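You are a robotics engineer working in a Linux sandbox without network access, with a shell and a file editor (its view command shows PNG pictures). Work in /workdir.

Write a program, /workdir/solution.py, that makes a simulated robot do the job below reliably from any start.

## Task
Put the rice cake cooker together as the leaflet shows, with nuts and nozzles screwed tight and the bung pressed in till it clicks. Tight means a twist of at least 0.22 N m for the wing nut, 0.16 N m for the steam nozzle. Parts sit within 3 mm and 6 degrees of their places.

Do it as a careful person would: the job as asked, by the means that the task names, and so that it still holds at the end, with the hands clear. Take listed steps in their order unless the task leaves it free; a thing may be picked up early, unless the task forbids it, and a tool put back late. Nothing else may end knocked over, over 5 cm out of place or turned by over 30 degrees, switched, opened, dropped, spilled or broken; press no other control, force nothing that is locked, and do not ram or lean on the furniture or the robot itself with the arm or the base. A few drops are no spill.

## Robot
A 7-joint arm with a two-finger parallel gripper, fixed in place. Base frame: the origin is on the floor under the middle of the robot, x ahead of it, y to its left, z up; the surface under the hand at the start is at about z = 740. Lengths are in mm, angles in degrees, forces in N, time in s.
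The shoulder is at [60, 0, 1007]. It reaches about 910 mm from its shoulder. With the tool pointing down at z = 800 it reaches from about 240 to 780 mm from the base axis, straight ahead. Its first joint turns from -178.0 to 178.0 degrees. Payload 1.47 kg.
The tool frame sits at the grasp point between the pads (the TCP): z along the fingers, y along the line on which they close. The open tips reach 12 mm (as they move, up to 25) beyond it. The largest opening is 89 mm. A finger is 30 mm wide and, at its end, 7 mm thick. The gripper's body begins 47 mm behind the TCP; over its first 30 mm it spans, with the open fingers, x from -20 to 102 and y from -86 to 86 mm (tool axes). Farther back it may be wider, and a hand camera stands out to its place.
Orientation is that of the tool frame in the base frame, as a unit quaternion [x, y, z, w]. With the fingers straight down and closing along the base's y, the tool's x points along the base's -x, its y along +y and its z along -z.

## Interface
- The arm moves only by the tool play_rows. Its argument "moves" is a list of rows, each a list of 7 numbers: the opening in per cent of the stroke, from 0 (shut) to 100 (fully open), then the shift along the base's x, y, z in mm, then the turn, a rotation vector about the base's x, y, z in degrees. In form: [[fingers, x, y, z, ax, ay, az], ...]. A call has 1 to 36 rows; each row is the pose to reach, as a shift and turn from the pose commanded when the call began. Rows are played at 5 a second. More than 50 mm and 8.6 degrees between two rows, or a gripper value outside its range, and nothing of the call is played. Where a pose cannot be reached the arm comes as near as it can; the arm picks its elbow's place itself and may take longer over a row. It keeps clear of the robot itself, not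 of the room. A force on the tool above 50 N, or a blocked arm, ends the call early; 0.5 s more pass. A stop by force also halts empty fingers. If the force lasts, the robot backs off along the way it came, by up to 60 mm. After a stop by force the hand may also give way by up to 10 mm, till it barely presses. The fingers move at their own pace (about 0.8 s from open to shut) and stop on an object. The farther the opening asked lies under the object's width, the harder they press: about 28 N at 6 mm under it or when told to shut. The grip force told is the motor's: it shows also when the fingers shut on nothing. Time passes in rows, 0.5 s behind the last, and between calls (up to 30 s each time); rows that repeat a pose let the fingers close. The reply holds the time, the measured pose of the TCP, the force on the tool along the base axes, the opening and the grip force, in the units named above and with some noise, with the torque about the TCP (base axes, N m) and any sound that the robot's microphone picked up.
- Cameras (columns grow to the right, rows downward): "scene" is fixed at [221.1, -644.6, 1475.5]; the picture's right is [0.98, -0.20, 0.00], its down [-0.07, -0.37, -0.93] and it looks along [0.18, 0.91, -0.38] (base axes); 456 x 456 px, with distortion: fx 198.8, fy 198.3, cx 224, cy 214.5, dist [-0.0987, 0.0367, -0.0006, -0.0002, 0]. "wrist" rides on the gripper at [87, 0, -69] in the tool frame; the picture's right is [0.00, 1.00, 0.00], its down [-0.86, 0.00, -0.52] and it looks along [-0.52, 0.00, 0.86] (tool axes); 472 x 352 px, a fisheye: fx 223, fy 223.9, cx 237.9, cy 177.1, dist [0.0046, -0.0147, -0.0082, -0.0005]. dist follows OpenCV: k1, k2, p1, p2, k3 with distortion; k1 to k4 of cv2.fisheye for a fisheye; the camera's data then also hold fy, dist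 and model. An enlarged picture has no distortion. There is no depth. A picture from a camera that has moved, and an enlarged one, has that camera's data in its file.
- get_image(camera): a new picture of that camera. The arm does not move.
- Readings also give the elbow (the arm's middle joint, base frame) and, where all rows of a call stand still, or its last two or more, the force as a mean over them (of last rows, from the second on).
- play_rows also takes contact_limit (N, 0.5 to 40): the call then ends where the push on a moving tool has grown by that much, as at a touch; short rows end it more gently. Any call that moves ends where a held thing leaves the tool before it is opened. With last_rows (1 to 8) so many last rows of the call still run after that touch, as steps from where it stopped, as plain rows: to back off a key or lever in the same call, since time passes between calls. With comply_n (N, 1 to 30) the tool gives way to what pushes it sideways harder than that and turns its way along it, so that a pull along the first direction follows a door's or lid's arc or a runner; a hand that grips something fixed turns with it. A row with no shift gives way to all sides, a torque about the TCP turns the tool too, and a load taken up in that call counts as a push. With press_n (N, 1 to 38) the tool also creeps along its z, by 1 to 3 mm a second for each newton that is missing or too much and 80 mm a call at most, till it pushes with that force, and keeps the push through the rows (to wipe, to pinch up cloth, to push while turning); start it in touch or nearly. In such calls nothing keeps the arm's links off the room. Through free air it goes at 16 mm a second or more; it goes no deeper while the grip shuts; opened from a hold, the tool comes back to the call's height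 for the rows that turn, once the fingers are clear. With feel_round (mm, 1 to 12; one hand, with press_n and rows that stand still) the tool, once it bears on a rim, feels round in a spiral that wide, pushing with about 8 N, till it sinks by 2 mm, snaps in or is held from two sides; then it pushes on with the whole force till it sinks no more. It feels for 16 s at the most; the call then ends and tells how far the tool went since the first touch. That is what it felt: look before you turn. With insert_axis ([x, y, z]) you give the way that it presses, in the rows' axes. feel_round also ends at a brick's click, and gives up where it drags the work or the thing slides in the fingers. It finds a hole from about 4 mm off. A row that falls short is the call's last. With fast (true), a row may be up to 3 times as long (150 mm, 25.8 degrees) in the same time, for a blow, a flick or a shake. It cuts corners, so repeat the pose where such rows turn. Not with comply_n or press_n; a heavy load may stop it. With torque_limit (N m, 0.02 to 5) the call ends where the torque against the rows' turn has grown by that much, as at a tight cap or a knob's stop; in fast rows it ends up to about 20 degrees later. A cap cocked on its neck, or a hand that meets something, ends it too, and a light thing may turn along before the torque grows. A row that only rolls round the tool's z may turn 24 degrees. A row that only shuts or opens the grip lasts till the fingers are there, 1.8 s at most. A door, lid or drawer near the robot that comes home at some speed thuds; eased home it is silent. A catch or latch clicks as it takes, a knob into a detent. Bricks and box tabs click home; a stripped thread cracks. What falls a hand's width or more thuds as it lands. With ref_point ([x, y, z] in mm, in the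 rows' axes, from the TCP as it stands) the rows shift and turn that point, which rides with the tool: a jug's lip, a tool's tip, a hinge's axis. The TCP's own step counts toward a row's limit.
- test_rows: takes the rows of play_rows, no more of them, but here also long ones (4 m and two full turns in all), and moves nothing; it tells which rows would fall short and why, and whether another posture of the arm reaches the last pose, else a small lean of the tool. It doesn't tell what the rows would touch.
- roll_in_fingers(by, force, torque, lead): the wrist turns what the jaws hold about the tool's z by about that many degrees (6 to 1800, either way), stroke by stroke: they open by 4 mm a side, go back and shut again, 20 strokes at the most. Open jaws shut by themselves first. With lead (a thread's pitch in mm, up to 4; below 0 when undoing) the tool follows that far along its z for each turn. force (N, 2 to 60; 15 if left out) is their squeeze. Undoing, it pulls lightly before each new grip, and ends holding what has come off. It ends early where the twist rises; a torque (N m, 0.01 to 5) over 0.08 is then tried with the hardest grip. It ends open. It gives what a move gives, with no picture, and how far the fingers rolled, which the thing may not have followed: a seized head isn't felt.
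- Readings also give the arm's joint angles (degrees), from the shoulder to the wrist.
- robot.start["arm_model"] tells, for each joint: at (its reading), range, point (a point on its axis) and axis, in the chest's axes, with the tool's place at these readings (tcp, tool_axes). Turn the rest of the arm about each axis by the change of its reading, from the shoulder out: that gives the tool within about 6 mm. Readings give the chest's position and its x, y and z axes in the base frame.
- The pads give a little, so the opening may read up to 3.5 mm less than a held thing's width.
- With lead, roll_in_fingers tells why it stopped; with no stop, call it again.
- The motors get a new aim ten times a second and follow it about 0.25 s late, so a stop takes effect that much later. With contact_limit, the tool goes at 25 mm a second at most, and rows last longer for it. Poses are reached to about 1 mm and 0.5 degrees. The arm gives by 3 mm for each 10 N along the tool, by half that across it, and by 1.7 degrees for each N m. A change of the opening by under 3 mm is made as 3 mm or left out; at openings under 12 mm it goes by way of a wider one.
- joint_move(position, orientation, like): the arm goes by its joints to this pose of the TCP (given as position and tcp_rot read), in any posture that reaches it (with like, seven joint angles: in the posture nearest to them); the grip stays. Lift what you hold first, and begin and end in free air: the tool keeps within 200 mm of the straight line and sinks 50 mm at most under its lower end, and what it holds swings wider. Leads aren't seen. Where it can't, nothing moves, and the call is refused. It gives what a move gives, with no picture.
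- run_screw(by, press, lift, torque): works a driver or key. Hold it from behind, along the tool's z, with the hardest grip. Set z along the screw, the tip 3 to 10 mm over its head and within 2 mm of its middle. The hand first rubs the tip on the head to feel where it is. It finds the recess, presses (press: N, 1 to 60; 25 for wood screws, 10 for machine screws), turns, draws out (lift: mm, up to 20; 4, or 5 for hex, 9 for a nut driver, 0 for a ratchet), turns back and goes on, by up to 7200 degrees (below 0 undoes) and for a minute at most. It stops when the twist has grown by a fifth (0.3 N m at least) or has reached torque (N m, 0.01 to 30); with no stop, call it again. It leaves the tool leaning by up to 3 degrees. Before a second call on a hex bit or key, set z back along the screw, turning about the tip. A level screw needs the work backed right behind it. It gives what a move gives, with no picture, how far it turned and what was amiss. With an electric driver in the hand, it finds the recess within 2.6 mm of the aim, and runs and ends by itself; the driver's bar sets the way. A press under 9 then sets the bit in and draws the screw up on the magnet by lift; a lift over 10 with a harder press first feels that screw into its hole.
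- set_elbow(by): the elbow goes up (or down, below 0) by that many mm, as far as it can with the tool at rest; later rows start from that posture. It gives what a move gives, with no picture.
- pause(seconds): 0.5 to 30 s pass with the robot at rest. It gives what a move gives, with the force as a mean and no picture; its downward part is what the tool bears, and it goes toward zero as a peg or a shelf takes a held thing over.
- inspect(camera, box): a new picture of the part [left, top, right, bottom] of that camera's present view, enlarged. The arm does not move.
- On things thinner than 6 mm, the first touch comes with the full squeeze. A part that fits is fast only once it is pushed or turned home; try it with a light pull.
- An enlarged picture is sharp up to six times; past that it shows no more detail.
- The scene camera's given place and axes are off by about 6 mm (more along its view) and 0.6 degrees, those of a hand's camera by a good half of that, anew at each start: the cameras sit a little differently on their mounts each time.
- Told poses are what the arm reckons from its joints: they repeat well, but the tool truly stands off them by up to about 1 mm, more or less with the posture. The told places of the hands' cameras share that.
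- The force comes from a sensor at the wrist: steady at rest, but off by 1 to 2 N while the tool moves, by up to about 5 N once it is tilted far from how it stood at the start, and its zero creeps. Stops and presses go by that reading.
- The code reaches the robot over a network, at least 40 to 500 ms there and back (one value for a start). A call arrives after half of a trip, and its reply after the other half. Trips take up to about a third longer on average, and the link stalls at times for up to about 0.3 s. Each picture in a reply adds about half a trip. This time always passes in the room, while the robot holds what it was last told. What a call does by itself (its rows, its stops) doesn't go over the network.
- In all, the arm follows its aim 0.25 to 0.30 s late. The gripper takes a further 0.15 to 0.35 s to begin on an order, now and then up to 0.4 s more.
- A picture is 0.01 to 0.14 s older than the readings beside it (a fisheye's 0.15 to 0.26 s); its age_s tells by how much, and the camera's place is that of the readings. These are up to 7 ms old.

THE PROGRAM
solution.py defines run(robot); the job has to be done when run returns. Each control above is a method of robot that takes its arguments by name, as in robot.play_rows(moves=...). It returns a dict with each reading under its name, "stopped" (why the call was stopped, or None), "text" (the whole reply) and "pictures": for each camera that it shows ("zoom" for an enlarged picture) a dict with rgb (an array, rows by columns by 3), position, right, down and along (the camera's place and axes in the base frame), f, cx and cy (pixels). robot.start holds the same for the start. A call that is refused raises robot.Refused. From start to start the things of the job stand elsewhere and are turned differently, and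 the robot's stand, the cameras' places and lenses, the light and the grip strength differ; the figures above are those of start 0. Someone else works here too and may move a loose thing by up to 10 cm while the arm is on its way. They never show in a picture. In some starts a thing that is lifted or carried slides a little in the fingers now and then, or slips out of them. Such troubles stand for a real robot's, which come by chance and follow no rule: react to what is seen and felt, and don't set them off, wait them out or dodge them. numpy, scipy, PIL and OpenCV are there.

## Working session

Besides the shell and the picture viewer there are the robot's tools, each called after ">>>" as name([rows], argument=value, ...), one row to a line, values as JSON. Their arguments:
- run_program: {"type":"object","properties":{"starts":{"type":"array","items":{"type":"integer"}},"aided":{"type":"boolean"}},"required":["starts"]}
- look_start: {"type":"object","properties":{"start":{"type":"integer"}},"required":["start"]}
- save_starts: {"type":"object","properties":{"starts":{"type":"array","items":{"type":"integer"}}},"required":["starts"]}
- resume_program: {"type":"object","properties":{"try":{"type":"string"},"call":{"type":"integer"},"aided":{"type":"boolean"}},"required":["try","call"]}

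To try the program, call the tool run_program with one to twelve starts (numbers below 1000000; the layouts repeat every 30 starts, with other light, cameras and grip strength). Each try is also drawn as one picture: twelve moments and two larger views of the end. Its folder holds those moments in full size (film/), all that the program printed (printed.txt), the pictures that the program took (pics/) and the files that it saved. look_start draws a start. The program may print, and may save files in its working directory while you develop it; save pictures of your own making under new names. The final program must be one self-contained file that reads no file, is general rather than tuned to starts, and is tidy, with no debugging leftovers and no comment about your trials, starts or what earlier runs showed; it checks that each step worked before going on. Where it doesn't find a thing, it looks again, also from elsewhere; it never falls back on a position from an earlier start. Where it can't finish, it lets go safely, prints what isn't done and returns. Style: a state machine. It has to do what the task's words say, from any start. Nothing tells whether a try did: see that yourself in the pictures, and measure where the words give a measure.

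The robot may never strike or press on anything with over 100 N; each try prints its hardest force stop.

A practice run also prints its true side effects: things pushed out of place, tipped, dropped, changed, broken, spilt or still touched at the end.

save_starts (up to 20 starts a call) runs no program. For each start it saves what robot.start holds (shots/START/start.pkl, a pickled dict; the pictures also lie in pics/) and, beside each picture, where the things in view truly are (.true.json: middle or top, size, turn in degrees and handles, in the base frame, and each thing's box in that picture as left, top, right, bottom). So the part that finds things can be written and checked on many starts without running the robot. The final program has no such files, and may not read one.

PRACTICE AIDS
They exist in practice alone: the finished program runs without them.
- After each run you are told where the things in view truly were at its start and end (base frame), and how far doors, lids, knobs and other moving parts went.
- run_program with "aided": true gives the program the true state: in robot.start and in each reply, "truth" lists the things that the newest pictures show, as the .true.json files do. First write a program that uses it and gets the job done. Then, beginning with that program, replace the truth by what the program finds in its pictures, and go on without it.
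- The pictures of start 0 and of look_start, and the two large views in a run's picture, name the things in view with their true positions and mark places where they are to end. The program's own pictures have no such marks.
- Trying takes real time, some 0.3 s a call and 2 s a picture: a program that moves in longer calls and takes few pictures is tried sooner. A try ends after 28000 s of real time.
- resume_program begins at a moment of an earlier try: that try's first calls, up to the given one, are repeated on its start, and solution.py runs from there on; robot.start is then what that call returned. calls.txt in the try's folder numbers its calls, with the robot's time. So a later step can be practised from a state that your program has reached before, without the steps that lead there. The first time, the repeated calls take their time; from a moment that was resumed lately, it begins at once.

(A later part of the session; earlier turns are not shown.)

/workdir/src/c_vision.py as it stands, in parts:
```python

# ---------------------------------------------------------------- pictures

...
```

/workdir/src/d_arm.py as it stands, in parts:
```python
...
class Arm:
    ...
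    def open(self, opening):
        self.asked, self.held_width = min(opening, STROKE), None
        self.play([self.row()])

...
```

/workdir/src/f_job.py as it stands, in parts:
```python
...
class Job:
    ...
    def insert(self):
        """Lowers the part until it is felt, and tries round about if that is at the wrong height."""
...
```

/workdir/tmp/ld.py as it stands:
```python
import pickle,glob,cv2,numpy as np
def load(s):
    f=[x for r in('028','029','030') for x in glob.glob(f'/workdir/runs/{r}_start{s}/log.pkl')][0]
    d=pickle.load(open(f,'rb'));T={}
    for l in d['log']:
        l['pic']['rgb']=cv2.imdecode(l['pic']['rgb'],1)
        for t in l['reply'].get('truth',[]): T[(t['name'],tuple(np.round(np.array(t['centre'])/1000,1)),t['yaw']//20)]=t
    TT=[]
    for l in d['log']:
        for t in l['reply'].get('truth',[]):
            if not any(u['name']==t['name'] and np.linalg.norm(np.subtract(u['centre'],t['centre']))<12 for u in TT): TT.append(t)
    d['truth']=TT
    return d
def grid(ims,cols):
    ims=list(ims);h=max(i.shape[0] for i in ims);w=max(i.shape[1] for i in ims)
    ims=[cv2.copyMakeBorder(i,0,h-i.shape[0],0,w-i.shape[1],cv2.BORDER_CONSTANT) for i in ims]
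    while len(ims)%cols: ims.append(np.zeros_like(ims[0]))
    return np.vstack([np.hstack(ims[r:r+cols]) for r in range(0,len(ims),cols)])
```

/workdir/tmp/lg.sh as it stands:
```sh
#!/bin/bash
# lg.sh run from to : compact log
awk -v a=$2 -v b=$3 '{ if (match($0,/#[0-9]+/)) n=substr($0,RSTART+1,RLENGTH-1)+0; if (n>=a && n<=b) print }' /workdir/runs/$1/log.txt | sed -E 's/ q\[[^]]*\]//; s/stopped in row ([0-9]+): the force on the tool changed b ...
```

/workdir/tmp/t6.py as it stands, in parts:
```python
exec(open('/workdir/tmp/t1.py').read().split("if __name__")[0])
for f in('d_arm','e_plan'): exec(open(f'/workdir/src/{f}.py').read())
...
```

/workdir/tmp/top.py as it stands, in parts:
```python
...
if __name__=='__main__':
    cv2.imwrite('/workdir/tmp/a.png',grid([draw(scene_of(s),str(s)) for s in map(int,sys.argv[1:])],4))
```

```bash
cd /workdir; for s in 0 1 12 18; do echo "--- $s"; grep -E "^==|^!!" runs/033_start$s/log.txt | cut -c1-150 | tail -n +17; done
```

```text
--- 0
== #83 t158.3 pick seat lid lid tilt 0 at [395.0, 723.0, 755.0] r797 lean 24 seat
== #95 t179.2 carry seat lid 
== #97 t182.8 insert seat lid 
== #101 t189.2 release seat lid 
== #103 t192.4 seated seat lid 
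== #103 t192.4 check seat lid 
== #110 t200.9 choose seat lid 
== #110 t200.9 pick seat wing nut steam nozzle tilt 102 at [388.0, 336.0, 751.0] r470 lean 18 to [720.0, 165.0, 740.0]
!! TROUBLE pick the fingers met something on the way down
== #120 t217.6 recover seat wing nut 
== #122 t220.6 survey seat wing nut 
== #156 t275.8 choose seat wing nut 
== #156 t275.8 pick seat wing nut steam nozzle tilt 102 at [452.0, 282.0, 751.0] r483 lean 18 to [720.0, 165.0, 740.0]
== #169 t312.5 transfer seat wing nut 
== #174 t325.2 choose seat wing nut 
== #174 t325.2 pick seat wing nut steam nozzle tilt 102 at [388.0, 335.0, 751.0] r469 lean 18 to [425.0, 246.0, 740.0]
== #189 t349.6 transfer seat wing nut 
== #196 t364.7 choose seat wing nut 
== #196 t364.7 pick seat wing nut steam nozzle tilt 102 at [339.0, 382.0, 751.0] r473 lean 18 to [337.0, 621.0, 740.0]
== #210 t387.1 transfer seat wing nut 
== #230 t416.6 choose seat wing nut 
== #230 t416.6 pull seat wing nut 
== #238 t436.3 check seat wing nut 
== #245 t446.7 choose seat wing nut 
== #245 t446.7 pull seat wing nut 
== #253 t462.6 check seat wing nut 
== #260 t473.0 choose seat wing nut 
== #260 t473.0 pick seat wing nut wing nut tilt 90 at [291.0, 427.0, 748.0] r485 lean 18 to [680.0, 22.0, 740.0]
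!! TROUBLE pick the wing nut is not where it was
== #268 t484.8 recover seat wing nut 
== #270 t489.9 survey seat wing nut 
== #299 t538.8 choose seat wing nut 
== #299 t538.8 pick seat wing nut wing nut tilt 90 at [252.0, 460.0, 748.0] r498 lean 18 to [309.0, 399.0, 740.0]
!! TROUBLE pick the fingers closed to 24 mm, not to 40 mm
== #309 t573.7 recover seat wing nut 
--- 1
== #91 t146.1 pick seat lid lid tilt 0 at [587.0, 366.0, 755.0] r642 lean 0 seat
== #103 t162.7 carry seat lid 
== #104 t165.2 insert seat lid 
== #108 t171.2 release seat lid 
== #110 t173.8 seated seat lid 
== #110 t173.8 check seat lid 
== #117 t180.6 choose seat lid 
== #117 t180.6 pick seat wing nut wing nut tilt 90 at [420.0, 234.0, 748.0] r429 lean 0 to [490.0, 290.0, 748.0]
== #130 t200.0 transfer seat wing nut 
== #135 t209.5 choose seat wing nut 
== #135 t209.5 pick seat wing nut wing nut tilt 90 at [499.0, 296.0, 748.0] r530 lean 18 to [571.0, 295.0, 740.0]
!! TROUBLE pick the fingers closed to 18 mm, not to 40 mm
== #145 t221.0 recover seat wing nut 
== #147 t223.7 survey seat wing nut 
== #183 t274.4 choose seat wing nut 
== #183 t274.4 pick seat wing nut wing nut tilt 90 at [499.0, 289.0, 748.0] r526 lean 18 to [571.0, 295.0, 740.0]
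== #187 t293.9 choose seat wing nut 
== #187 t293.9 pick seat wing nut wing nut tilt 90 at [499.0, 289.0, 748.0] r526 lean 18 to [571.0, 295.0, 740.0]
!! TROUBLE pick the fingers closed to 23 mm, not to 40 mm
== #197 t305.9 recover seat wing nut 
== #199 t308.6 survey seat wing nut 
== #236 t359.3 choose seat wing nut 
== #236 t359.3 pick seat wing nut wing nut tilt 90 at [337.0, 47.0, 748.0] r281 lean 36 to [400.0, -186.0, 748.0]
== #249 t388.1 transfer seat wing nut 
== #254 t395.8 choose seat wing nut 
== #254 t395.8 pick seat wing nut wing nut tilt 90 at [495.0, 282.0, 748.0] r518 lean 18 to [571.0, 295.0, 740.0]
!! TROUBLE pick the fingers closed to 18 mm, not to 40 mm
== #266 t412.1 recover seat wing nut 
--- 12
== #90 t143.4 pick seat lid lid tilt 0 at [518.0, 180.0, 755.0] r492 lean 0 seat
== #102 t160.8 carry seat lid 
== #104 t165.7 insert seat lid 
== #108 t171.1 release seat lid 
== #110 t173.7 seated seat lid 
== #110 t173.7 check seat lid 
== #117 t182.9 choose seat lid 
== #117 t182.9 pick seat wing nut wing nut tilt 90 at [311.0, -194.0, 748.0] r317 lean 18 to [387.0, -294.0, 740.0]
== #130 t200.6 transfer seat wing nut 
== #138 t214.1 choose seat wing nut 
== #138 t214.1 pick seat wing nut wing nut tilt 0 at [387.0, -294.0, 751.0] r440 lean 0 seat
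== #151 t231.2 carry seat wing nut 
== #154 t235.7 insert seat wing nut 
== #158 t241.1 start_thread seat wing nut 
== #161 t247.5 run_nut seat wing nut 
== #181 t320.0 check seat wing nut 
== #188 t329.4 choose seat wing nut 
== #188 t329.4 pick seat wing nut wing nut tilt 90 at [333.0, 261.0, 748.0] r378 lean 12 to [472.0, 201.0, 748.0]
== #201 t347.8 transfer seat wing nut 
== #207 t359.9 choose seat wing nut 
== #207 t359.9 pick seat wing nut wing nut tilt 90 at [482.0, 206.0, 748.0] r470 lean 18 to [650.0, 192.0, 740.0]
!! TROUBLE pick the fingers closed to 23 mm, not to 40 mm
== #217 t372.5 recover seat wing nut 
== #219 t375.3 survey seat wing nut 
== #256 t427.4 choose seat wing nut 
== #256 t427.4 pick seat wing nut wing nut tilt 90 at [488.0, 196.0, 748.0] r471 lean 18 to [536.0, 232.0, 740.0]
!! TROUBLE pick the fingers closed to 23 mm, not to 40 mm
== #266 t454.0 recover seat wing nut 
== #268 t457.0 survey seat wing nut 
== #304 t507.7 choose seat wing nut 
== #304 t507.7 pick seat wing nut wing nut tilt 90 at [488.0, 192.0, 748.0] r469 lean 0 to [526.0, 227.0, 748.0]
== #316 t535.6 transfer seat wing nut 
== #321 t543.5 choose seat wing nut 
== #321 t543.5 pick seat wing nut wing nut tilt 90 at [536.0, 232.0, 748.0] r530 lean 0 to [485.0, 172.0, 748.0]
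== #325 t546.1 choose seat wing nut 
== #325 t546.1 pick seat wing nut wing nut tilt 90 at [536.0, 233.0, 748.0] r530 lean 0 to [472.0, 201.0, 748.0]
== #337 t561.5 transfer seat wing nut 
== #342 t569.5 choose seat wing nut 
== #342 t569.5 pick seat wing nut wing nut tilt 90 at [482.0, 206.0, 748.0] r470 lean 0 to [526.0, 227.0, 748.0]
== #354 t583.8 transfer seat wing nut 
== #359 t591.8 choose seat wing nut 
== #359 t591.8 pick seat wing nut wing nut tilt 90 at [536.0, 232.0, 748.0] r530 lean 0 to [485.0, 172.0, 748.0]
!! TROUBLE pick the fingers closed to 16 mm, not to 40 mm
== #369 t603.4 recover seat wing nut 
--- 18
== #90 t136.0 pick seat lid lid tilt 0 at [566.0, 372.0, 755.0] r628 lean 0 seat
== #102 t152.0 carry seat lid 
== #103 t153.9 insert seat lid 
== #107 t159.3 release seat lid 
== #109 t161.9 seated seat lid 
== #109 t161.9 check seat lid 
== #116 t168.8 choose seat lid 
== #116 t168.8 pick seat wing nut wing nut tilt 90 at [270.0, 10.0, 748.0] r210 lean 18 to [496.0, -176.0, 740.0]
== #129 t185.3 transfer seat wing nut 
== #137 t198.2 choose seat wing nut 
== #137 t198.2 pick seat wing nut wing nut tilt 0 at [496.0, -176.0, 751.0] r470 lean 0 seat
== #150 t214.4 carry seat wing nut 
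== #154 t217.0 insert seat wing nut 
== #158 t222.1 start_thread seat wing nut 
== #161 t227.7 run_nut seat wing nut 
== #181 t298.0 check seat wing nut 
== #188 t307.1 choose seat wing nut 
== #188 t307.1 pick seat wing nut wing nut tilt 90 at [265.0, 99.0, 748.0] r228 lean 44 to [559.0, 235.0, 748.0]
!! TROUBLE pick the fingers closed to 15 mm, not to 22 mm
== #200 t323.9 recover seat wing nut 
== #202 t326.9 survey seat wing nut 
== #238 t378.2 choose seat wing nut 
!! TROUBLE choose no wing nut was found
== #238 t378.2 recover seat wing nut 
== #240 t391.3 survey seat wing nut 
== #277 t443.7 choose seat wing nut 
== #277 t443.7 pick seat wing nut wing nut tilt 90 at [272.0, 106.0, 748.0] r237 lean 44 to [559.0, 235.0, 748.0]
!! TROUBLE pick the fingers closed to 11 mm, not to 22 mm
== #288 t473.4 recover seat wing nut 
```

View /workdir/start0/pics/000_scene.png

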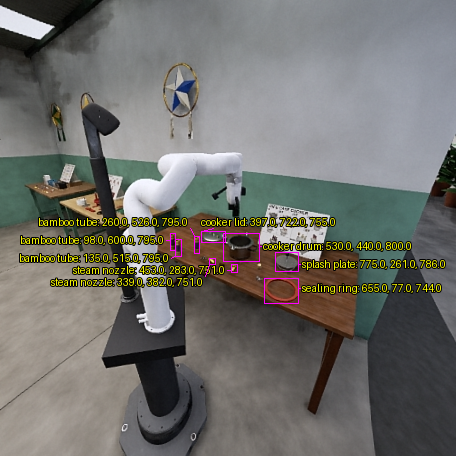

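```bash
cd /workdir; tmp/lg.sh 033_start12 188 217 260; ls runs/033_start12/pics | head -100 | tr '\n' ' '
```

```text
 FIT #188 drumx5 2pic spr0 share 0.72 hits 446 moved [-0.1,0.2,0] [0,0,-0.1] before err[-0.2,0.4,0] yaw-0.6 tilt 0/0 after err[-0.3,0.6,0] yaw-0.7 tilt 0/0
== #188 t329.4 choose seat wing nut 
== #188 t329.4 pick seat wing nut wing nut tilt 90 at [333,261,748] r378 lean 12 to [472,201,748]
 #189 t332.6 play 1 [57.4,0,0,0,0,0,0] p[511.3,-106.1,973.3] w50.7 F[-0.23,0.23,0.24] M0.01 
 #190 t335.7 join p[335.5,266.1,913.8] w50.7 F[-0.4,-0.1,0.1] M0.02 
 #191 t336.8 join p[336.6,265.9,843.7] w50.7 F[-0.3,0.1,-0.2] M0.02 
 SIL #193 wing nut 0.78 at [333,261,748] err[0,0,0.5] yaw-0.0 tilt 90/90
 FIT #193 wing nutx1 1pic spr0 share 0.88 hits 51 moved [-0.2,-0.1,0] [0,0,-0.2] before err[0,0,0.5] yaw-0.0 tilt 90/90 after err[-0.2,-0.1,0.5] yaw-0.2 tilt 90/90
 #194 t339.6 play 3 [57.4,-5.9,-10,-53.8,0,0,-0.2] p[330.4,256.2,790.5] w50.7 F[-0.9,0.1,-0.1] M0.03 
 SIL #196 wing nut 0.69 at [333,261,748] err[-0.2,-0.1,0.5] yaw-0.0 tilt 90/90
 FIT #196 wing nutx1 1pic spr0 share 0.89 hits 50 moved [0,-0.1,0] [0,0,0] before err[-0.2,-0.1,0.5] yaw-0.0 tilt 90/90 after err[-0.1,-0.2,0.5] yaw0.0 tilt 90/90
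 #197 t342.1 play 1 [57.4,0.1,-0.1,0,0,0,0.2] p[330.3,256.2,790.3] w50.7 F[-0.7,0.2,-0.1] M0.02 
 #198 t343.9 play 6 [57.4,0,0,-22.6,0,0,0] {cl4} p[330.7,256.1,767.6] w50.7 F[-0.6,0.1,0.5] M0.03 
 #199 t345.4 play 2 [0,0,0,0,0,0,0] p[330.7,256,767.6] w40.0 F[-0.57,-0.02,0.49] M0.02 
 #200 t346.5 play 2 [0,0,0,22.6,0,0,0] p[330,255.6,790.2] w40.0 F[-0.5,0,-0.3] M0.01 
 #201 t347.8 play 3 [0,5.7,9.9,53.8,0,0,0] p[335.8,265.6,844.1] w40.0 F[-0.1,0,0] M0.0 
== #201 t347.8 transfer seat wing nut 
 #202 t348.9 join p[336.3,265.2,914.4] w40.0 F[-0.3,-0.2,0.2] M0.01 
 #203 t353.0 join p[487.4,208.1,847.8] w40.0 F[-0.3,0.1,-0.3] M-0.03 
 #204 t354.3 play 3 [0,0,0,-58,0,0,0] p[487.8,208.4,789.6] w40.0 F[-0.5,-0.1,-0.4] M-0.02 
 #205 t357.0 play 12 [0,0,0,-34,0,0,0] {cl3} p[487.5,208.3,767.4] w40.0 F[-0.6,0.1,-0.3] M-0.03 TOUCH r10 
 #206 t358.2 play 1 [61.9,0,0,0,0,0,0] p[487.5,208.3,767.5] w55.1 F[-0.46,-0.09,0.02] M-0.02 
 #207 t359.9 play 4 [61.9,0,0,80,0,0,0] p[487.3,207.8,847.5] w55.1 F[-0.3,-0.1,-0.2] M-0.03 
== #207 t359.9 choose seat wing nut 
== #207 t359.9 pick seat wing nut wing nut tilt 90 at [482,206,748] r470 lean 18 to [650,192,740]
 #208 t361.4 play 1 [57.4,0,0,0,0,0,0] p[487.2,207.9,847.3] w51.2 F[-0.31,-0.09,-0.01] M-0.02 
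 #209 t363.2 join p[504.8,216.7,843.3] w51.2 F[-0.3,0.1,0.1] M0.02 
 SIL #211 wing nut 0.66 at [484,204,748] err[1.4,1,0.5] yaw14.0 tilt 90/90
 FIT #211 wing nutx1 1pic spr0 share 0.46 hits 26 moved [-0.5,-0.3,0] [0,0,-2.4] before err[1.4,1,0.5] yaw14.0 tilt 90/90 after err[0.9,0.7,0.5] yaw11.6 tilt 90/90
 #212 t366.0 play 3 [57.4,-14.6,-8.4,-52.3,0,0,11.6] p[489.8,208.4,790.8] w51.2 F[-0.6,0.1,0.5] M0.03 
 SIL #214 wing nut 0.55 at [483,206,748] err[-0.1,2.7,0.5] yaw24.0 tilt 90/90
 FIT #214 wing nutx1 1pic spr0 share 0.48 hits 27 moved [-0.4,-0.6,0] [0,0,-6.2] before err[-0.1,2.7,0.5] yaw24.0 tilt 90/90 after err[-0.5,2.2,0.5] yaw17.8 tilt 90/90
 #215 t368.4 play 1 [57.4,-1.9,2.1,0,0,0,6.2] p[488.5,210.4,791] w51.2 F[-0.2,-0.4,0.2] M0.0 
 #216 t370.3 play 6 [57.4,0,0,-22.6,0,0,0] {cl4} p[488.5,210.4,768.6] w51.2 F[-0.2,0.4,0.3] M0.03 
 #217 t372.5 play 2 [0,0,0,0,0,0,0] p[489.6,211.1,770.5] w23.1 F[0.06,0.29,2.97] M0.04 
!! TROUBLE pick the fingers closed to 23 mm,not to 40 mm
== #217 t372.5 recover seat wing nut 
000_scene.json 000_scene.png 000_wrist.json 000_wrist.png 005_zoom.json 005_zoom.png 008_zoom.json 008_zoom.png 012_zoom.json 012_zoom.png 015_zoom.json 015_zoom.png 020_zoom.json 020_zoom.png 024_zoom.json 024_zoom.png 027_zoom.json 027_zoom.png 034_zoom.json 034_zoom.png 037_zoom.json 037_zoom.png 041_zoom.json 041_zoom.png 045_zoom.json 045_zoom.png 050_zoom.json 050_zoom.png 054_zoom.json 054_zoom.png 064_zoom.json 064_zoom.png 074_zoom.json 074_zoom.png 078_zoom.json 078_zoom.png 082_zoom.json 082_zoom.png 086_zoom.json 086_zoom.png 096_zoom.json 096_zoom.png 106_zoom.json 106_zoom.png 110_zoom.json 110_zoom.png 114_zoom.json 114_zoom.png 118_zoom.json 118_zoom.png 128_zoom.json 128_zoom.png 137_zoom.json 137_zoom.png 141_zoom.json 141_zoom.png 146_zoom.json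 146_zoom.png 150_zoom.json 150_zoom.png 170_zoom.json 170_zoom.png 173_zoom.json 173_zoom.png 182_zoom.json 182_zoom.png 184_zoom.json 184_zoom.png 219_zoom.json 219_zoom.png 222_zoom.json 222_zoom.png 228_zoom.json 228_zoom.png 231_zoom.json 231_zoom.png 247_zoom.json 247_zoom.png 250_zoom.json 250_zoom.png 260_zoom.json 260_zoom.png 263_zoom.json 263_zoom.png 266_zoom.json 266_zoom.png 270_zoom.json 270_zoom.png 274_zoom.json 274_zoom.png 277_zoom.json 277_zoom.png 280_zoom.json 280_zoom.png 285_zoom.json 285_zoom.png 289_zoom.json 289_zoom.png 292_zoom.json 292_zoom.png 
```

```bash
cd /workdir; cat > tmp/pv.py <<'E'
import sys,pickle,cv2,numpy as np
sys.path.insert(0,'/workdir/tmp')
from ld import grid
# pv.py cols size run:n,n,n run:n ...
cols,size=int(sys.argv[1]),int(sys.argv[2]);ims=[]
for a in sys.argv[3:]:
    run,ns=a.split(':');d=pickle.load(open(f'/workdir/runs/{run}/log.pkl','rb'))
    for n in map(int,ns.split(',')):
        r=d['log'][n-1-d['n0']][2]
        p=list(r['pictures'].values())[-1]
        im=cv2.imdecode(p['rgb'],1)[...,::-1]
        im=cv2.resize(im,(size,int(size*im.shape[0]/im.shape[1])),interpolation=cv2.INTER_AREA)
        cv2.putText(im,f'{run} #{n}',(3,14),0,0.45,(0,255,255),1);ims.append(im)
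cv2.imwrite('/workdir/tmp/a.png',grid(ims,cols))
E
python3 tmp/pv.py 4 360 033_start12:193,196,211,214; python3 - <<'E'
import pickle
d=pickle.load(open('/workdir/runs/033_start12/log.pkl','rb'))
for n in (193,196,211,214):
    r=d['log'][n-1][2]
    print(n,[t for t in r.get('truth',[]) if 'nut' in t['name']], r['pictures']['zoom']['rgb'].shape, d['log'][n-1][1])
E
```

```text
193 [{'name': 'wing nut', 'centre': [333.0, 261.0, 748.0], 'size': [40.0, 17.0, 23.0], 'yaw': -30.0, 'tilt': 90, 'foot_top_z': [740.0, 757.0]}, {'name': 'wing nut', 'centre': [400.0, -78.0, 864.0], 'size': [40.0, 17.0, 23.0], 'yaw': -103.0, 'tilt': 0, 'foot_top_z': [852.0, 875.0]}] (227659,) {'camera': 'wrist', 'box': [187, 126, 289, 228]}
196 [{'name': 'wing nut', 'centre': [333.0, 261.0, 748.0], 'size': [40.0, 17.0, 23.0], 'yaw': -30.0, 'tilt': 90, 'foot_top_z': [740.0, 757.0]}, {'name': 'wing nut', 'centre': [400.0, -78.0, 864.0], 'size': [40.0, 17.0, 23.0], 'yaw': -103.0, 'tilt': 0, 'foot_top_z': [852.0, 875.0]}] (238468,) {'camera': 'wrist', 'box': [171, 150, 304, 283]}
211 [{'name': 'wing nut', 'centre': [483.0, 203.0, 748.0], 'size': [40.0, 17.0, 23.0], 'yaw': 116.0, 'tilt': 90, 'foot_top_z': [734.0, 762.0]}, {'name': 'wing nut', 'centre': [400.0, -78.0, 864.0], 'size': [40.0, 17.0, 23.0], 'yaw': -103.0, 'tilt': 0, 'foot_top_z': [852.0, 875.0]}] (214758,) {'camera': 'wrist', 'box': [186, 98, 290, 202]}
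214 [{'name': 'wing nut', 'centre': [483.0, 203.0, 748.0], 'size': [40.0, 17.0, 23.0], 'yaw': 116.0, 'tilt': 90, 'foot_top_z': [734.0, 762.0]}, {'name': 'wing nut', 'centre': [400.0, -78.0, 864.0], 'size': [40.0, 17.0, 23.0], 'yaw': -103.0, 'tilt': 0, 'foot_top_z': [852.0, 875.0]}] (221022,) {'camera': 'wrist', 'box': [166, 113, 308, 255]}
```

View /workdir/tmp/a.png

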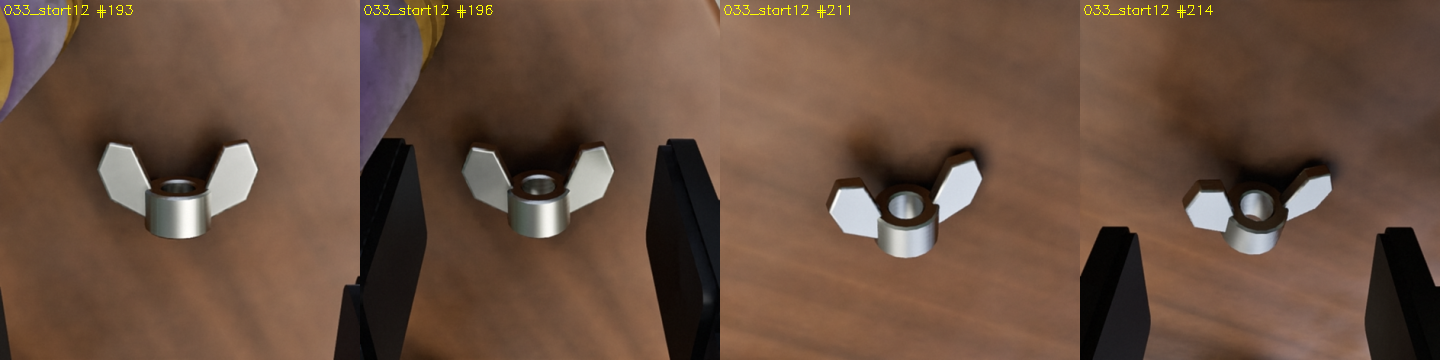

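```bash
cd /workdir; for s in 3 5; do echo "--- $s"; grep -E "^==|^!!" runs/033_start$s/log.txt | cut -c1-150 | tail -n +24 | grep -v -E "choose|check|seated"; done; tmp/lg.sh 033_start0 110 120 240
```

```text
--- 3
== #111 t166.2 pick seat wing nut wing nut tilt 0 at [398.0, 203.0, 751.0] r394 lean 0 seat
== #124 t182.7 carry seat wing nut 
== #128 t187.2 insert seat wing nut 
== #132 t192.1 start_thread seat wing nut 
== #135 t198.3 run_nut seat wing nut 
== #162 t280.6 pick seat wing nut wing nut tilt 90 at [262.0, 423.0, 748.0] r469 lean 18 to [293.0, 639.0, 740.0]
== #175 t297.9 transfer seat wing nut 
== #197 t322.8 pick seat wing nut wing nut tilt 0 at [293.0, 639.0, 751.0] r680 lean 0 seat
== #209 t339.7 carry seat wing nut 
== #212 t343.6 insert seat wing nut 
== #216 t348.9 start_thread seat wing nut 
== #219 t354.6 run_nut seat wing nut 
== #239 t428.6 tighten_nut seat wing nut 
== #253 t443.4 regrip seat wing nut 
== #258 t453.6 run_nut seat wing nut 
== #259 t455.4 tighten_nut seat wing nut 
== #287 t481.7 pick seat steam nozzle steam nozzle tilt 102 at [485.0, 67.0, 751.0] r430 lean 18 to [552.0, 87.0, 740.0]
== #295 t491.8 pick seat steam nozzle steam nozzle tilt 102 at [481.0, 69.0, 751.0] r426 lean 18 to [552.0, 87.0, 740.0]
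== #299 t496.3 pick seat steam nozzle steam nozzle tilt 102 at [484.0, 67.0, 751.0] r429 lean 18 to [552.0, 87.0, 740.0]
== #307 t507.5 pick seat steam nozzle steam nozzle tilt 102 at [482.0, 69.0, 751.0] r427 lean 18 to [552.0, 87.0, 740.0]
!! TROUBLE pick the steam nozzle looks different from each side
== #311 t512.1 recover seat steam nozzle 
== #313 t515.9 survey seat steam nozzle 
== #347 t566.5 pick seat steam nozzle steam nozzle tilt 102 at [485.0, 67.0, 751.0] r430 lean 18 to [552.0, 87.0, 740.0]
== #355 t586.0 pick seat steam nozzle steam nozzle tilt 102 at [482.0, 70.0, 751.0] r428 lean 18 to [552.0, 87.0, 740.0]
== #359 t590.5 pick seat steam nozzle steam nozzle tilt 102 at [484.0, 67.0, 751.0] r429 lean 18 to [552.0, 87.0, 740.0]
== #367 t601.7 pick seat steam nozzle steam nozzle tilt 102 at [482.0, 69.0, 751.0] r428 lean 18 to [552.0, 87.0, 740.0]
!! TROUBLE pick the steam nozzle looks different from each side
== #371 t606.3 recover seat steam nozzle 
== #373 t610.2 survey seat steam nozzle 
== #403 t654.5 pick seat steam nozzle steam nozzle tilt 102 at [485.0, 67.0, 751.0] r430 lean 0 to [460.0, 130.0, 755.0]
== #415 t680.7 transfer seat steam nozzle 
== #420 t688.4 pick seat steam nozzle steam nozzle tilt 102 at [478.0, 136.0, 751.0] r440 lean 0 to [526.0, 116.0, 755.0]
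== #432 t702.0 transfer seat steam nozzle 
== #437 t709.5 pick seat steam nozzle steam nozzle tilt 102 at [545.0, 121.0, 751.0] r500 lean 0 to [460.0, 130.0, 755.0]
== #449 t722.9 transfer seat steam nozzle 
== #454 t730.6 pick seat steam nozzle steam nozzle tilt 102 at [478.0, 136.0, 751.0] r440 lean 0 to [526.0, 116.0, 755.0]
== #466 t744.3 transfer seat steam nozzle 
== #471 t751.9 pick seat steam nozzle steam nozzle tilt 102 at [545.0, 121.0, 751.0] r500 lean 0 to [460.0, 130.0, 755.0]
== #483 t765.5 transfer seat steam nozzle 
== #488 t773.0 pick seat steam nozzle steam nozzle tilt 102 at [478.0, 136.0, 751.0] r440 lean 0 to [526.0, 116.0, 755.0]
== #500 t786.4 transfer seat steam nozzle 
== #505 t794.2 pick seat steam nozzle steam nozzle tilt 101 at [545.0, 121.0, 751.0] r500 lean 0 to [460.0, 130.0, 755.0]
== #517 t807.7 transfer seat steam nozzle 
== #522 t815.5 pick seat steam nozzle steam nozzle tilt 101 at [478.0, 136.0, 751.0] r440 lean 0 to [526.0, 116.0, 755.0]
== #534 t829.1 transfer seat steam nozzle 
== #539 t836.7 pick seat steam nozzle steam nozzle tilt 101 at [545.0, 121.0, 751.0] r500 lean 0 to [460.0, 130.0, 755.0]
== #551 t850.3 transfer seat steam nozzle 
== #556 t857.8 pick seat steam nozzle steam nozzle tilt 101 at [478.0, 136.0, 751.0] r440 lean 0 to [526.0, 116.0, 755.0]
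== #568 t871.5 transfer seat steam nozzle 
== #573 t879.1 pick seat steam nozzle steam nozzle tilt 101 at [545.0, 121.0, 751.0] r500 lean 0 to [460.0, 130.0, 755.0]
== #585 t892.7 transfer seat steam nozzle 
== #590 t900.2 pick seat steam nozzle steam nozzle tilt 101 at [478.0, 136.0, 751.0] r440 lean 0 to [526.0, 116.0, 755.0]
== #602 t913.9 transfer seat steam nozzle 
== #607 t921.6 pick seat steam nozzle steam nozzle tilt 101 at [545.0, 121.0, 751.0] r500 lean 0 to [460.0, 130.0, 755.0]
== #619 t935.1 transfer seat steam nozzle 
== #624 t942.6 pick seat steam nozzle steam nozzle tilt 101 at [478.0, 136.0, 751.0] r440 lean 0 to [526.0, 116.0, 755.0]
== #636 t956.3 transfer seat steam nozzle 
== #641 t963.7 pick seat steam nozzle steam nozzle tilt 101 at [545.0, 121.0, 751.0] r500 lean 0 to [460.0, 130.0, 755.0]
== #653 t977.4 transfer seat steam nozzle 
== #658 t984.9 pick seat steam nozzle steam nozzle tilt 101 at [478.0, 136.0, 751.0] r440 lean 0 to [526.0, 116.0, 755.0]
== #670 t998.6 transfer seat steam nozzle 
== #675 t1006.0 pick seat steam nozzle steam nozzle tilt 101 at [545.0, 121.0, 751.0] r500 lean 0 to [460.0, 130.0, 755.0]
== #687 t1019.4 transfer seat steam nozzle 
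== #692 t1027.0 pick seat steam nozzle steam nozzle tilt 101 at [478.0, 136.0, 751.0] r440 lean 0 to [526.0, 116.0, 755.0]
== #704 t1040.7 transfer seat steam nozzle 
== #709 t1048.1 pick seat steam nozzle steam nozzle tilt 101 at [545.0, 121.0, 751.0] r500 lean 0 to [460.0, 130.0, 755.0]
== #721 t1061.7 transfer seat steam nozzle 
== #726 t1069.3 pick seat steam nozzle steam nozzle tilt 101 at [478.0, 136.0, 751.0] r440 lean 0 to [526.0, 116.0, 755.0]
== #738 t1083.1 transfer seat steam nozzle 
!! TROUBLE transfer the part slipped out of the fingers
== #739 t1084.6 recover seat steam nozzle 
--- 5
== #110 t176.1 pick seat wing nut wing nut tilt 90 at [23.0, 581.0, 748.0] r582 lean 18 to [-30.0, 644.0, 740.0]
== #123 t196.8 transfer seat wing nut 
== #129 t207.7 pick seat wing nut wing nut tilt 0 at [-30.0, 644.0, 751.0] r650 lean 0 seat
== #142 t225.1 carry seat wing nut 
== #145 t228.0 insert seat wing nut 
!! TROUBLE insert the wing nut does not go onto its seat
== #215 t296.4 recover seat wing nut 
== #221 t307.1 survey seat wing nut 
== #254 t357.0 pick seat wing nut wing nut tilt 90 at [285.0, 219.0, 748.0] r314 lean 18 to [455.0, 193.0, 740.0]
== #266 t389.3 transfer seat wing nut 
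== #278 t407.1 pick seat wing nut wing nut tilt 0 at [455.0, 193.0, 751.0] r440 lean 0 seat
== #291 t424.8 carry seat wing nut 
== #295 t430.4 insert seat wing nut 
== #299 t436.1 start_thread seat wing nut 
== #302 t442.6 run_nut seat wing nut 
== #329 t523.4 recover seat wing nut 
== #331 t527.8 survey seat wing nut 
== #360 t570.4 recover seat wing nut 
 FIT #110 drumx4 2pic spr0 share 0.65 hits 419 moved [0.2,0.2,0] [0,0,0] before err[0.2,0.5,0] yaw-0.2 tilt 0/0 after err[0.4,0.7,0] yaw-0.2 tilt 0/0
== #110 t200.9 choose seat lid 
== #110 t200.9 pick seat wing nut steam nozzle tilt 102 at [388,336,751] r470 lean 18 to [720,165,740]
 #111 t204.5 play 1 [42.8,0,0,0,0,0,0] p[563.4,428.9,973.1] w38.4 F[-0.18,0.25,0.02] M0.0 
 #112 t207.7 join p[385.4,352.2,926.5] w38.4 F[0.4,0.1,0.4] M-0.03 
 #113 t209.0 join p[385.4,352.8,855.9] w38.4 F[-0.1,0.1,0.3] M0.0 
 SIL #115 steam nozzle 0.83 at [390,336,751] err[0,1,0.4] yaw tilt 102/101
 FIT #115 steam nozzlex1 1pic spr0 share 0.97 hits 70 moved [-0.1,0,0] [0,0,3.2] before err[0,1,0.4] yaw tilt 102/101 after err[-0.1,1,0.4] yaw tilt 102/101
 #116 t212.8 play 3 [42.8,4.9,-16.7,-52.3,0,0,3.2] p[391,338.1,809] w38.7 F[-3.8,-1.6,10.8] M0.03 
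 SIL #118 steam nozzle 0.79 at [390,337,751] err[-0.1,2,0.4] yaw tilt 102/101
 FIT #118 steam nozzlex1 1pic spr0 share 0.97 hits 68 moved [0,-0.4,0] [0,0,3.3] before err[-0.1,2,0.4] yaw tilt 102/101 after err[-0.1,1.6,0.4] yaw tilt 102/101
 #119 t216.0 play 1 [42.8,-1.1,-1.7,-5.3,-1,1.4,0] p[389.4,337.6,805.3] w39.3 F[-4.1,0.2,12.4] M0.09 
 #120 t217.6 play 9 [42.8,0,0,-34.8,0,0,0] {cl4} p[389,340,803.5] w38.4 F[-2,1.9,2.2] M0.23 TOUCH r3 
!! TROUBLE pick the fingers met something on the way down
== #120 t217.6 recover seat wing nut 
```

```bash
cd /workdir; tmp/lg.sh 033_start5 129 165 230; tmp/lg.sh 033_start3 287 311 200 | grep -E "SIL|FIT"
```

```text
 #129 t207.7 play 4 [61.9,0,0,80,0,0,0] p[-28,625.6,844.4] w55.6 F[-2.1,1,-0.5] M-0.26 
== #129 t207.7 choose seat wing nut 
== #129 t207.7 pick seat wing nut wing nut tilt 0 at [-30,644,751] r650 lean 0 seat
 #130 t209.3 play 1 [27,0,0,0,0,0,0] p[-27.7,625.8,844.6] w23.6 F[-2.61,-0.19,-0.21] M-0.36 
 #131 t210.5 join p[-27.4,625.9,915.6] w23.6 F[-2.4,-0.2,-0.1] M-0.33 
 #132 t213.3 join p[-30.4,643.6,850.9] w23.6 F[-0.1,0,-0.1] M-0.01 
 SIL #134 wing nut 0.55 at [-31,642,751] err[-1.5,-0.3,0.2] yaw1.0 tilt 0/0
 FIT #134 wing nutx1 1pic spr0 share 0.73 hits 40 moved [0.7,0.5,0] [0,0,0.3] before err[-1.5,-0.3,0.2] yaw1.0 tilt 0/0 after err[-0.7,0.2,0.2] yaw1.3 tilt 0/0
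 #135 t216.3 play 3 [27,-0.3,-1.5,-55,0,0,2.3] p[-30.7,642.5,795.8] w23.6 F[0.3,0,0.2] M0.0 
 SIL #137 wing nut 0.52 at [-31,641,751] err[-0.7,-0.8,0.2] yaw1.0 tilt 0/0
 FIT #137 wing nutx1 1pic spr0 share 0.73 hits 37 moved [0.1,0.7,0] [0,0,1.1] before err[-0.7,-0.8,0.2] yaw1.0 tilt 0/0 after err[-0.6,-0.2,0.2] yaw2.1 tilt 0/0
 #138 t219.0 play 1 [27,0.1,-0.3,0,0,0,0.8] p[-30.7,642,795.4] w23.6 F[0.2,-0.2,0] M0.0 
 #139 t220.7 play 5 [27,0,0,-18.4,0,0,0] {cl4} p[-31.2,641.8,777.2] w23.6 F[-0.1,0,0.1] M0.01 
 #140 t222.7 play 2 [0,0,0,0,0,0,0] p[-31.2,641.8,777.3] w4.0 F[-0.06,-0.03,0.05] M0.0 
 #141 t223.8 play 2 [0,0,0,18.4,0,0,0] p[-30.5,641.5,795.1] w4.0 F[0,-0.1,-0.4] M0.0 
 #142 t225.1 play 3 [0,0,0,55,0,0,0] p[-30.1,641,850.1] w4.0 F[0.1,-0.1,-0.6] M-0.01 
== #142 t225.1 carry seat wing nut 
 #143 t228.0 join p[264,339.2,940.8] w4.0 F[0.2,-0.2,-0.3] M0.0 
 FIT #145 drumx4 1pic spr0 share 0.48 hits 177 moved [0.6,0,0] [0,0,0] before err[-0.2,0.4,0] yaw0.3 tilt 0/0 after err[0.4,0.4,0] yaw0.4 tilt 0/0
== #145 t228.0 insert seat wing nut 
 HELD #147 wing nut share 0.05 slid [0,0,0] [0,0,0] before err[-0.9,0.6,3.1] yaw-0.0 tilt 0/1 after err[-0.9,0.6,3.1] yaw-0.0 tilt 0/1
 #148 t232.4 play 2 [0,0.6,0,-41,0,0,0] p[263.5,339.5,899.4] w4.0 F[-0.7,-1.4,-0.2] M0.0 
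 #149 t233.5 play 4 [0,0,0,-7,0,0,0] {cl3} p[263.5,339.5,899.4] w4.0 F[-0.2,-1.2,-0.1] M-0.02 TOUCH r2 
 #150 t235.2 play 1 [0,0,0,3.5,0,0,0] p[264.1,338.1,901.7] w4.0 F[0,-0.1,-0.3] M0.01 
 HELD #152 wing nut share 0.05 slid [0,0,0] [0,0,0] before err[-0.5,1.2,3.8] yaw-0.0 tilt 0/0 after err[-0.5,1.2,3.8] yaw-0.0 tilt 0/0
 #153 t237.7 play 1 [0,0,0,-3,0,0,0] p[264.1,338.2,899.2] w4.0 F[-0.2,-0.2,0.6] M0.0 
 #154 t238.9 play 4 [0,0,0,-7,0,0,0] {cl3} p[264.3,338.1,899.2] w4.0 F[0,-0.1,0.4] M0.0 TOUCH r2 
 #155 t240.6 play 1 [0,0,0,3.7,0,0,0] p[264.6,339.1,903.2] w4.0 F[0,0.1,-0.2] M-0.01 
 HELD #157 wing nut share 0.05 slid [0,0,0] [0,0,0] before err[-0.6,1.1,3.6] yaw-0.0 tilt 0/1 after err[-0.6,1.1,3.6] yaw-0.0 tilt 0/1
 #158 t243.0 play 1 [0,2.5,0,-3,0,0,0] p[267,338.9,900.7] w4.0 F[0.3,-0.2,0.2] M0.0 
 #159 t244.3 play 4 [0,0,0,-7,0,0,0] {cl3} p[267.1,338.8,899.9] w4.0 F[-0.1,-0.2,0.4] M0.01 TOUCH r3 
 #160 t245.2 play 1 [0,0,0,3,0,0,0] p[266.9,338.9,902.8] w4.0 F[0.1,-0.3,-0.5] M0.0 
 HELD #162 wing nut share 0.05 slid [0,0,0] [0,0,0] before err[-0.4,0.9,3] yaw-0.0 tilt 0/1 after err[-0.4,0.9,3] yaw-0.0 tilt 0/1
 #163 t247.7 play 1 [0,-1.7,2.4,-3,0,0,0] p[264.9,341.6,899.8] w4.0 F[0.5,-0.3,0.4] M0.0 
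 #164 t248.8 play 4 [0,0,0,-7,0,0,0] {cl3} p[264.9,341.5,899.8] w4.0 F[0.2,-0.3,0.5] M0.0 TOUCH r3 
 #165 t249.8 play 1 [0,0,0,3.1,0,0,0] p[264.7,341.3,902.8] w4.0 F[0.1,-0.2,-0.2] M0.0 
 FIT #287 drumx6 2pic spr0 share 0.72 hits 467 moved [-0.4,-0.3,0] [0,0,-0.9] before err[0.2,0.7,0] yaw0.5 tilt 0/0 after err[-0.2,0.4,0] yaw-0.4 tilt 0/0
 SIL #291 steam nozzle 0.63 at [485,68,751] err[2,1,0.4] yaw tilt 102/102
 FIT #291 steam nozzlex1 1pic spr0 share 0.94 hits 68 moved [-1.3,-0.9,0] [0,0,1.5] before err[2,1,0.4] yaw tilt 102/102 after err[0.7,0.1,0.4] yaw tilt 102/102
 SIL #294 steam nozzle 0.56 at [481,69,751] err[-2.3,2.1,0.4] yaw tilt 102/102
 FIT #294 steam nozzlex1 1pic spr0 share 0.50 hits 31 moved [-0.1,-0.3,0] [0,0,14.4] before err[-2.3,2.1,0.4] yaw tilt 102/102 after err[-2.4,1.8,0.4] yaw tilt 102/102
 SIL #299 steam nozzle 0.79 at [484,67,751] err[0.6,-0.2,0.4] yaw tilt 102/102
 FIT #299 steam nozzlex1 1pic spr0 share 1.00 hits 67 moved [-0.1,0.2,0] [0,0,1.8] before err[0.6,-0.2,0.4] yaw tilt 102/102 after err[0.5,0,0.4] yaw tilt 102/102
 SIL #303 steam nozzle 0.61 at [486,68,751] err[2.5,1,0.4] yaw tilt 102/102
 FIT #303 steam nozzlex1 1pic spr0 share 0.90 hits 65 moved [-2,-0.9,0] [0,0,1.6] before err[2.5,1,0.4] yaw tilt 102/102 after err[0.5,0.1,0.4] yaw tilt 102/102
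 SIL #306 steam nozzle 0.56 at [481,69,751] err[-1.5,2.1,0.4] yaw tilt 102/102
 FIT #306 steam nozzlex1 1pic spr0 share 0.56 hits 35 moved [0.3,0,0] [0,0,11.2] before err[-1.5,2.1,0.4] yaw tilt 102/102 after err[-1.2,2.1,0.4] yaw tilt 102/102
 SIL #311 steam nozzle 0.79 at [483,66,751] err[-0.2,-0.9,0.4] yaw tilt 102/102
 FIT #311 steam nozzlex1 1pic spr0 share 1.00 hits 67 moved [0.6,0.6,0] [0,0,1.8] before err[-0.2,-0.9,0.4] yaw tilt 102/102 after err[0.4,-0.3,0.4] yaw tilt 102/102
```

```bash
cd /workdir; python3 tmp/pv.py 4 380 033_start0:115,118 033_start3:291,294 033_start5:136,145,147,152 2>&1 | tail -1
```

```text
IndexError: list index out of range
```

```bash
cd /workdir; python3 tmp/pv.py 4 380 033_start0:115,118 033_start3:291,294 033_start5:137,145,147,152 2>&1 | tail -1
```

```text
(no output)
```

View /workdir/tmp/a.png

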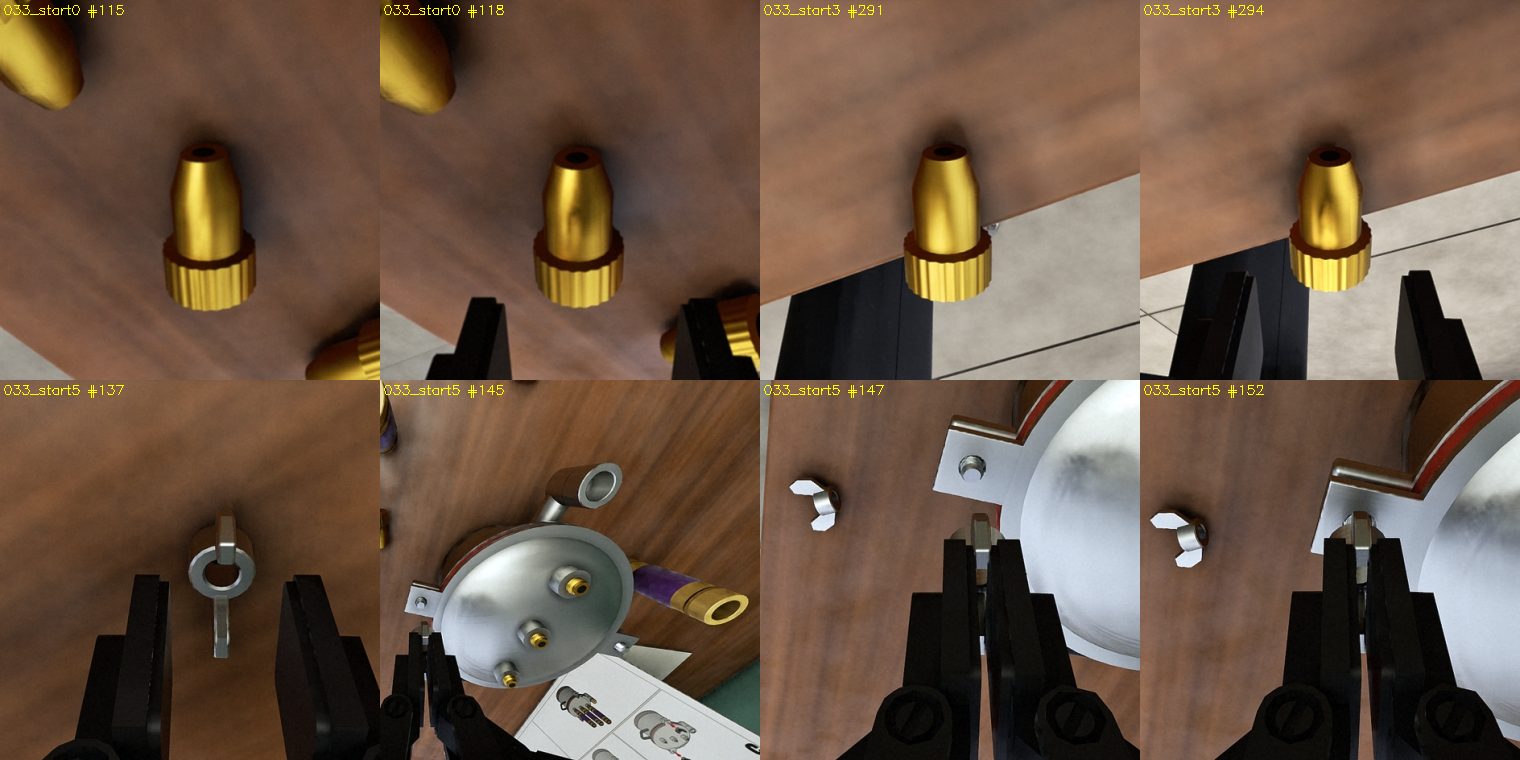

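```bash
cd /workdir; for r in runs/032_start* runs/033_start*; do echo "$r: $(grep HELD $r/log.txt | sed -E 's/ +HELD #([0-9]+) ([a-z ]+) share.*before (err.*) after.*/\1 \2 \3/; s/, /,/g; s/splash |sealing |wing |steam //' | head -8| tr '\n' '|')"; done | cut -c6-420; grep -h "left the tool" runs/03[23]*/log.txt | cut -c1-250; tmp/lg.sh 033_start3 726 742
```

```text
032_start0: 
032_start1: 
032_start10: 
032_start11: 
032_start2: 
032_start3: 
032_start4: 
032_start5: 
032_start6: 
032_start7: 
032_start8: 
032_start9: 
033_start0: 46 plate err[0.8,1.5,-1.0] yaw tilt 0/0|72 ring err[-1.0,0.6,0.8] yaw tilt 0/1|99 lid err[-0.6,0.6,-0.3] yaw-0.1 tilt 0/0|
033_start1: 53 plate err[-0.4,-0.5,-0.1] yaw tilt 0/0|80 ring err[-1.1,0.4,-0.4] yaw tilt 0/0|106 lid err[-0.6,-0.8,0.8] yaw0.7 tilt 0/0|
033_start12: 52 plate err[1.2,-0.6,-0.4] yaw tilt 0/0|79 ring err[0.8,-0.4,-0.5] yaw tilt 0/0|106 lid err[0.6,-0.3,0.4] yaw0.1 tilt 0/0|156 nut err[0.9,0.9,0.2] yaw0.1 tilt 0/1|
033_start18: 52 plate err[0.8,0.9,-0.9] yaw tilt 0/0|79 ring err[0.5,1.0,-0.1] yaw tilt 0/0|105 lid err[0.4,0.9,-0.4] yaw0.2 tilt 0/0|156 nut err[0.1,0.4,-0.6] yaw-0.4 tilt 0/0|
033_start3: 46 plate err[-0.1,0.3,-0.9] yaw tilt 0/0|73 ring err[-0.1,0.3,1.6] yaw tilt 0/1|100 lid err[-0.2,0.6,-0.1] yaw-0.4 tilt 0/0|130 nut err[0.4,-0.1,1.3] yaw0.4 tilt 0/0|214 nut err[-0.6,0.3,-0.7] yaw-0.2 tilt 0/0|
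033_start5: 46 plate err[-0.1,0.2,-0.2] yaw tilt 0/0|73 ring err[0.2,0.6,0.6] yaw tilt 0/0|99 lid err[-0.4,0.4,0.8] yaw0.1 tilt 0/0|147 nut err[-0.9,0.6,3.1] yaw-0.0 tilt 0/1|152 nut err[-0.5,1.2,3.8] yaw-0.0 tilt 0/0|157 nut err[-0.6,1.1,3.6] yaw-0.0 tilt 0/1|162 nut err[-0.4,0.9,3.0] yaw-0.0 tilt 0/1|167 nut err[-0.7,0.3,3.2] yaw-0.0 tilt 0/1|
  #124 t180.1 play 3 [0.0, 0.2, 0.4, 54.7, -0.1, -0.2, -0.1]  p[588.6, 363.6, 857.0] w0.0 F[-0.4, -0.3, 0.1] M0.01 q[33, 40, 2, 79, -2, 61, -45] stopped in row 3: the held thing left the tool; the commanded pose is now the measured one {'stopped in r
  #739 t1084.6 join    p[534.2, 117.4, 845.8] w0.0 F[-0.1, 0.1, -0.1] M0.0 q[13, 13, 0, 122, 0, 45, 0] the held thing left the tool 
 #726 t1069.3 play 4 [47.3,0,0,80,0,0,0] p[466.8,132.1,845.8] w41.6 F[-0.4,0.1,-0.4] M0.0 
== #726 t1069.3 choose seat steam nozzle 
== #726 t1069.3 pick seat steam nozzle steam nozzle tilt 101 at [478,136,751] r440 lean 0 to [526,116,755]
 #727 t1070.8 play 1 [42.8,0,0,0,0,0,0] p[466.9,132.2,845.6] w37.6 F[-0.31,0.2,-0.35] M0.0 
 #728 t1071.7 join p[467.4,132.2,855.2] w37.6 F[-0.3,0,-0.2] M0.0 
 SIL #730 steam nozzle 0.88 at [478,136,751] err[0.5,0,0.4] yaw tilt 102/101
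 FIT #730 steam nozzlex1 1pic spr0 share 0.97 hits 72 moved [0.1,0.1,0] [0,0,-3.1] before err[0.5,0,0.4] yaw tilt 102/101 after err[0.5,0.1,0.4] yaw tilt 102/101
 #731 t1074.6 play 3 [42.8,0,0.3,-55,0,0,-1.1] p[467.2,132.5,800.4] w37.6 F[-0.3,0.2,-0.4] M-0.02 
 SIL #733 steam nozzle 0.88 at [479,136,751] err[0.5,0.1,0.4] yaw tilt 102/101
 FIT #733 steam nozzlex1 1pic spr0 share 0.97 hits 70 moved [0,0,0] [0,0,-3] before err[0.5,0.1,0.4] yaw tilt 102/101 after err[0.5,0,0.4] yaw tilt 102/101
 #734 t1076.9 play 1 [42.8,0,-0.1,0,0,0,0.1] p[467.3,132.6,800.4] w37.6 F[-0.4,0.2,-0.1] M-0.01 
 #735 t1079.3 play 9 [42.8,0,0,-34.8,0,0,0] {cl4} p[467.8,132.8,765.4] w37.6 F[-0.4,0.2,0] M0.0 
 #736 t1080.7 play 2 [0,0,0,0,0,0,0] p[467.5,132.7,765.5] w25.6 F[-0.51,0.17,0.31] M0.0 
 #737 t1081.9 play 3 [0,0,0,34.8,0,0,0] p[467.1,132.2,800.2] w25.6 F[-0.3,0.1,-0.8] M-0.01 
 #738 t1083.1 play 3 [0,0,0,55,0,0,0] p[467.4,132.2,855.3] w25.6 F[-0.2,0.6,-0.7] M0.0 
== #738 t1083.1 transfer seat steam nozzle 
 #739 t1084.6 join p[534.2,117.4,845.8] w0.0 F[-0.1,0.1,-0.1] M0.0 the held thing left the tool 
!! TROUBLE transfer the part slipped out of the fingers
== #739 t1084.6 recover seat steam nozzle 
```

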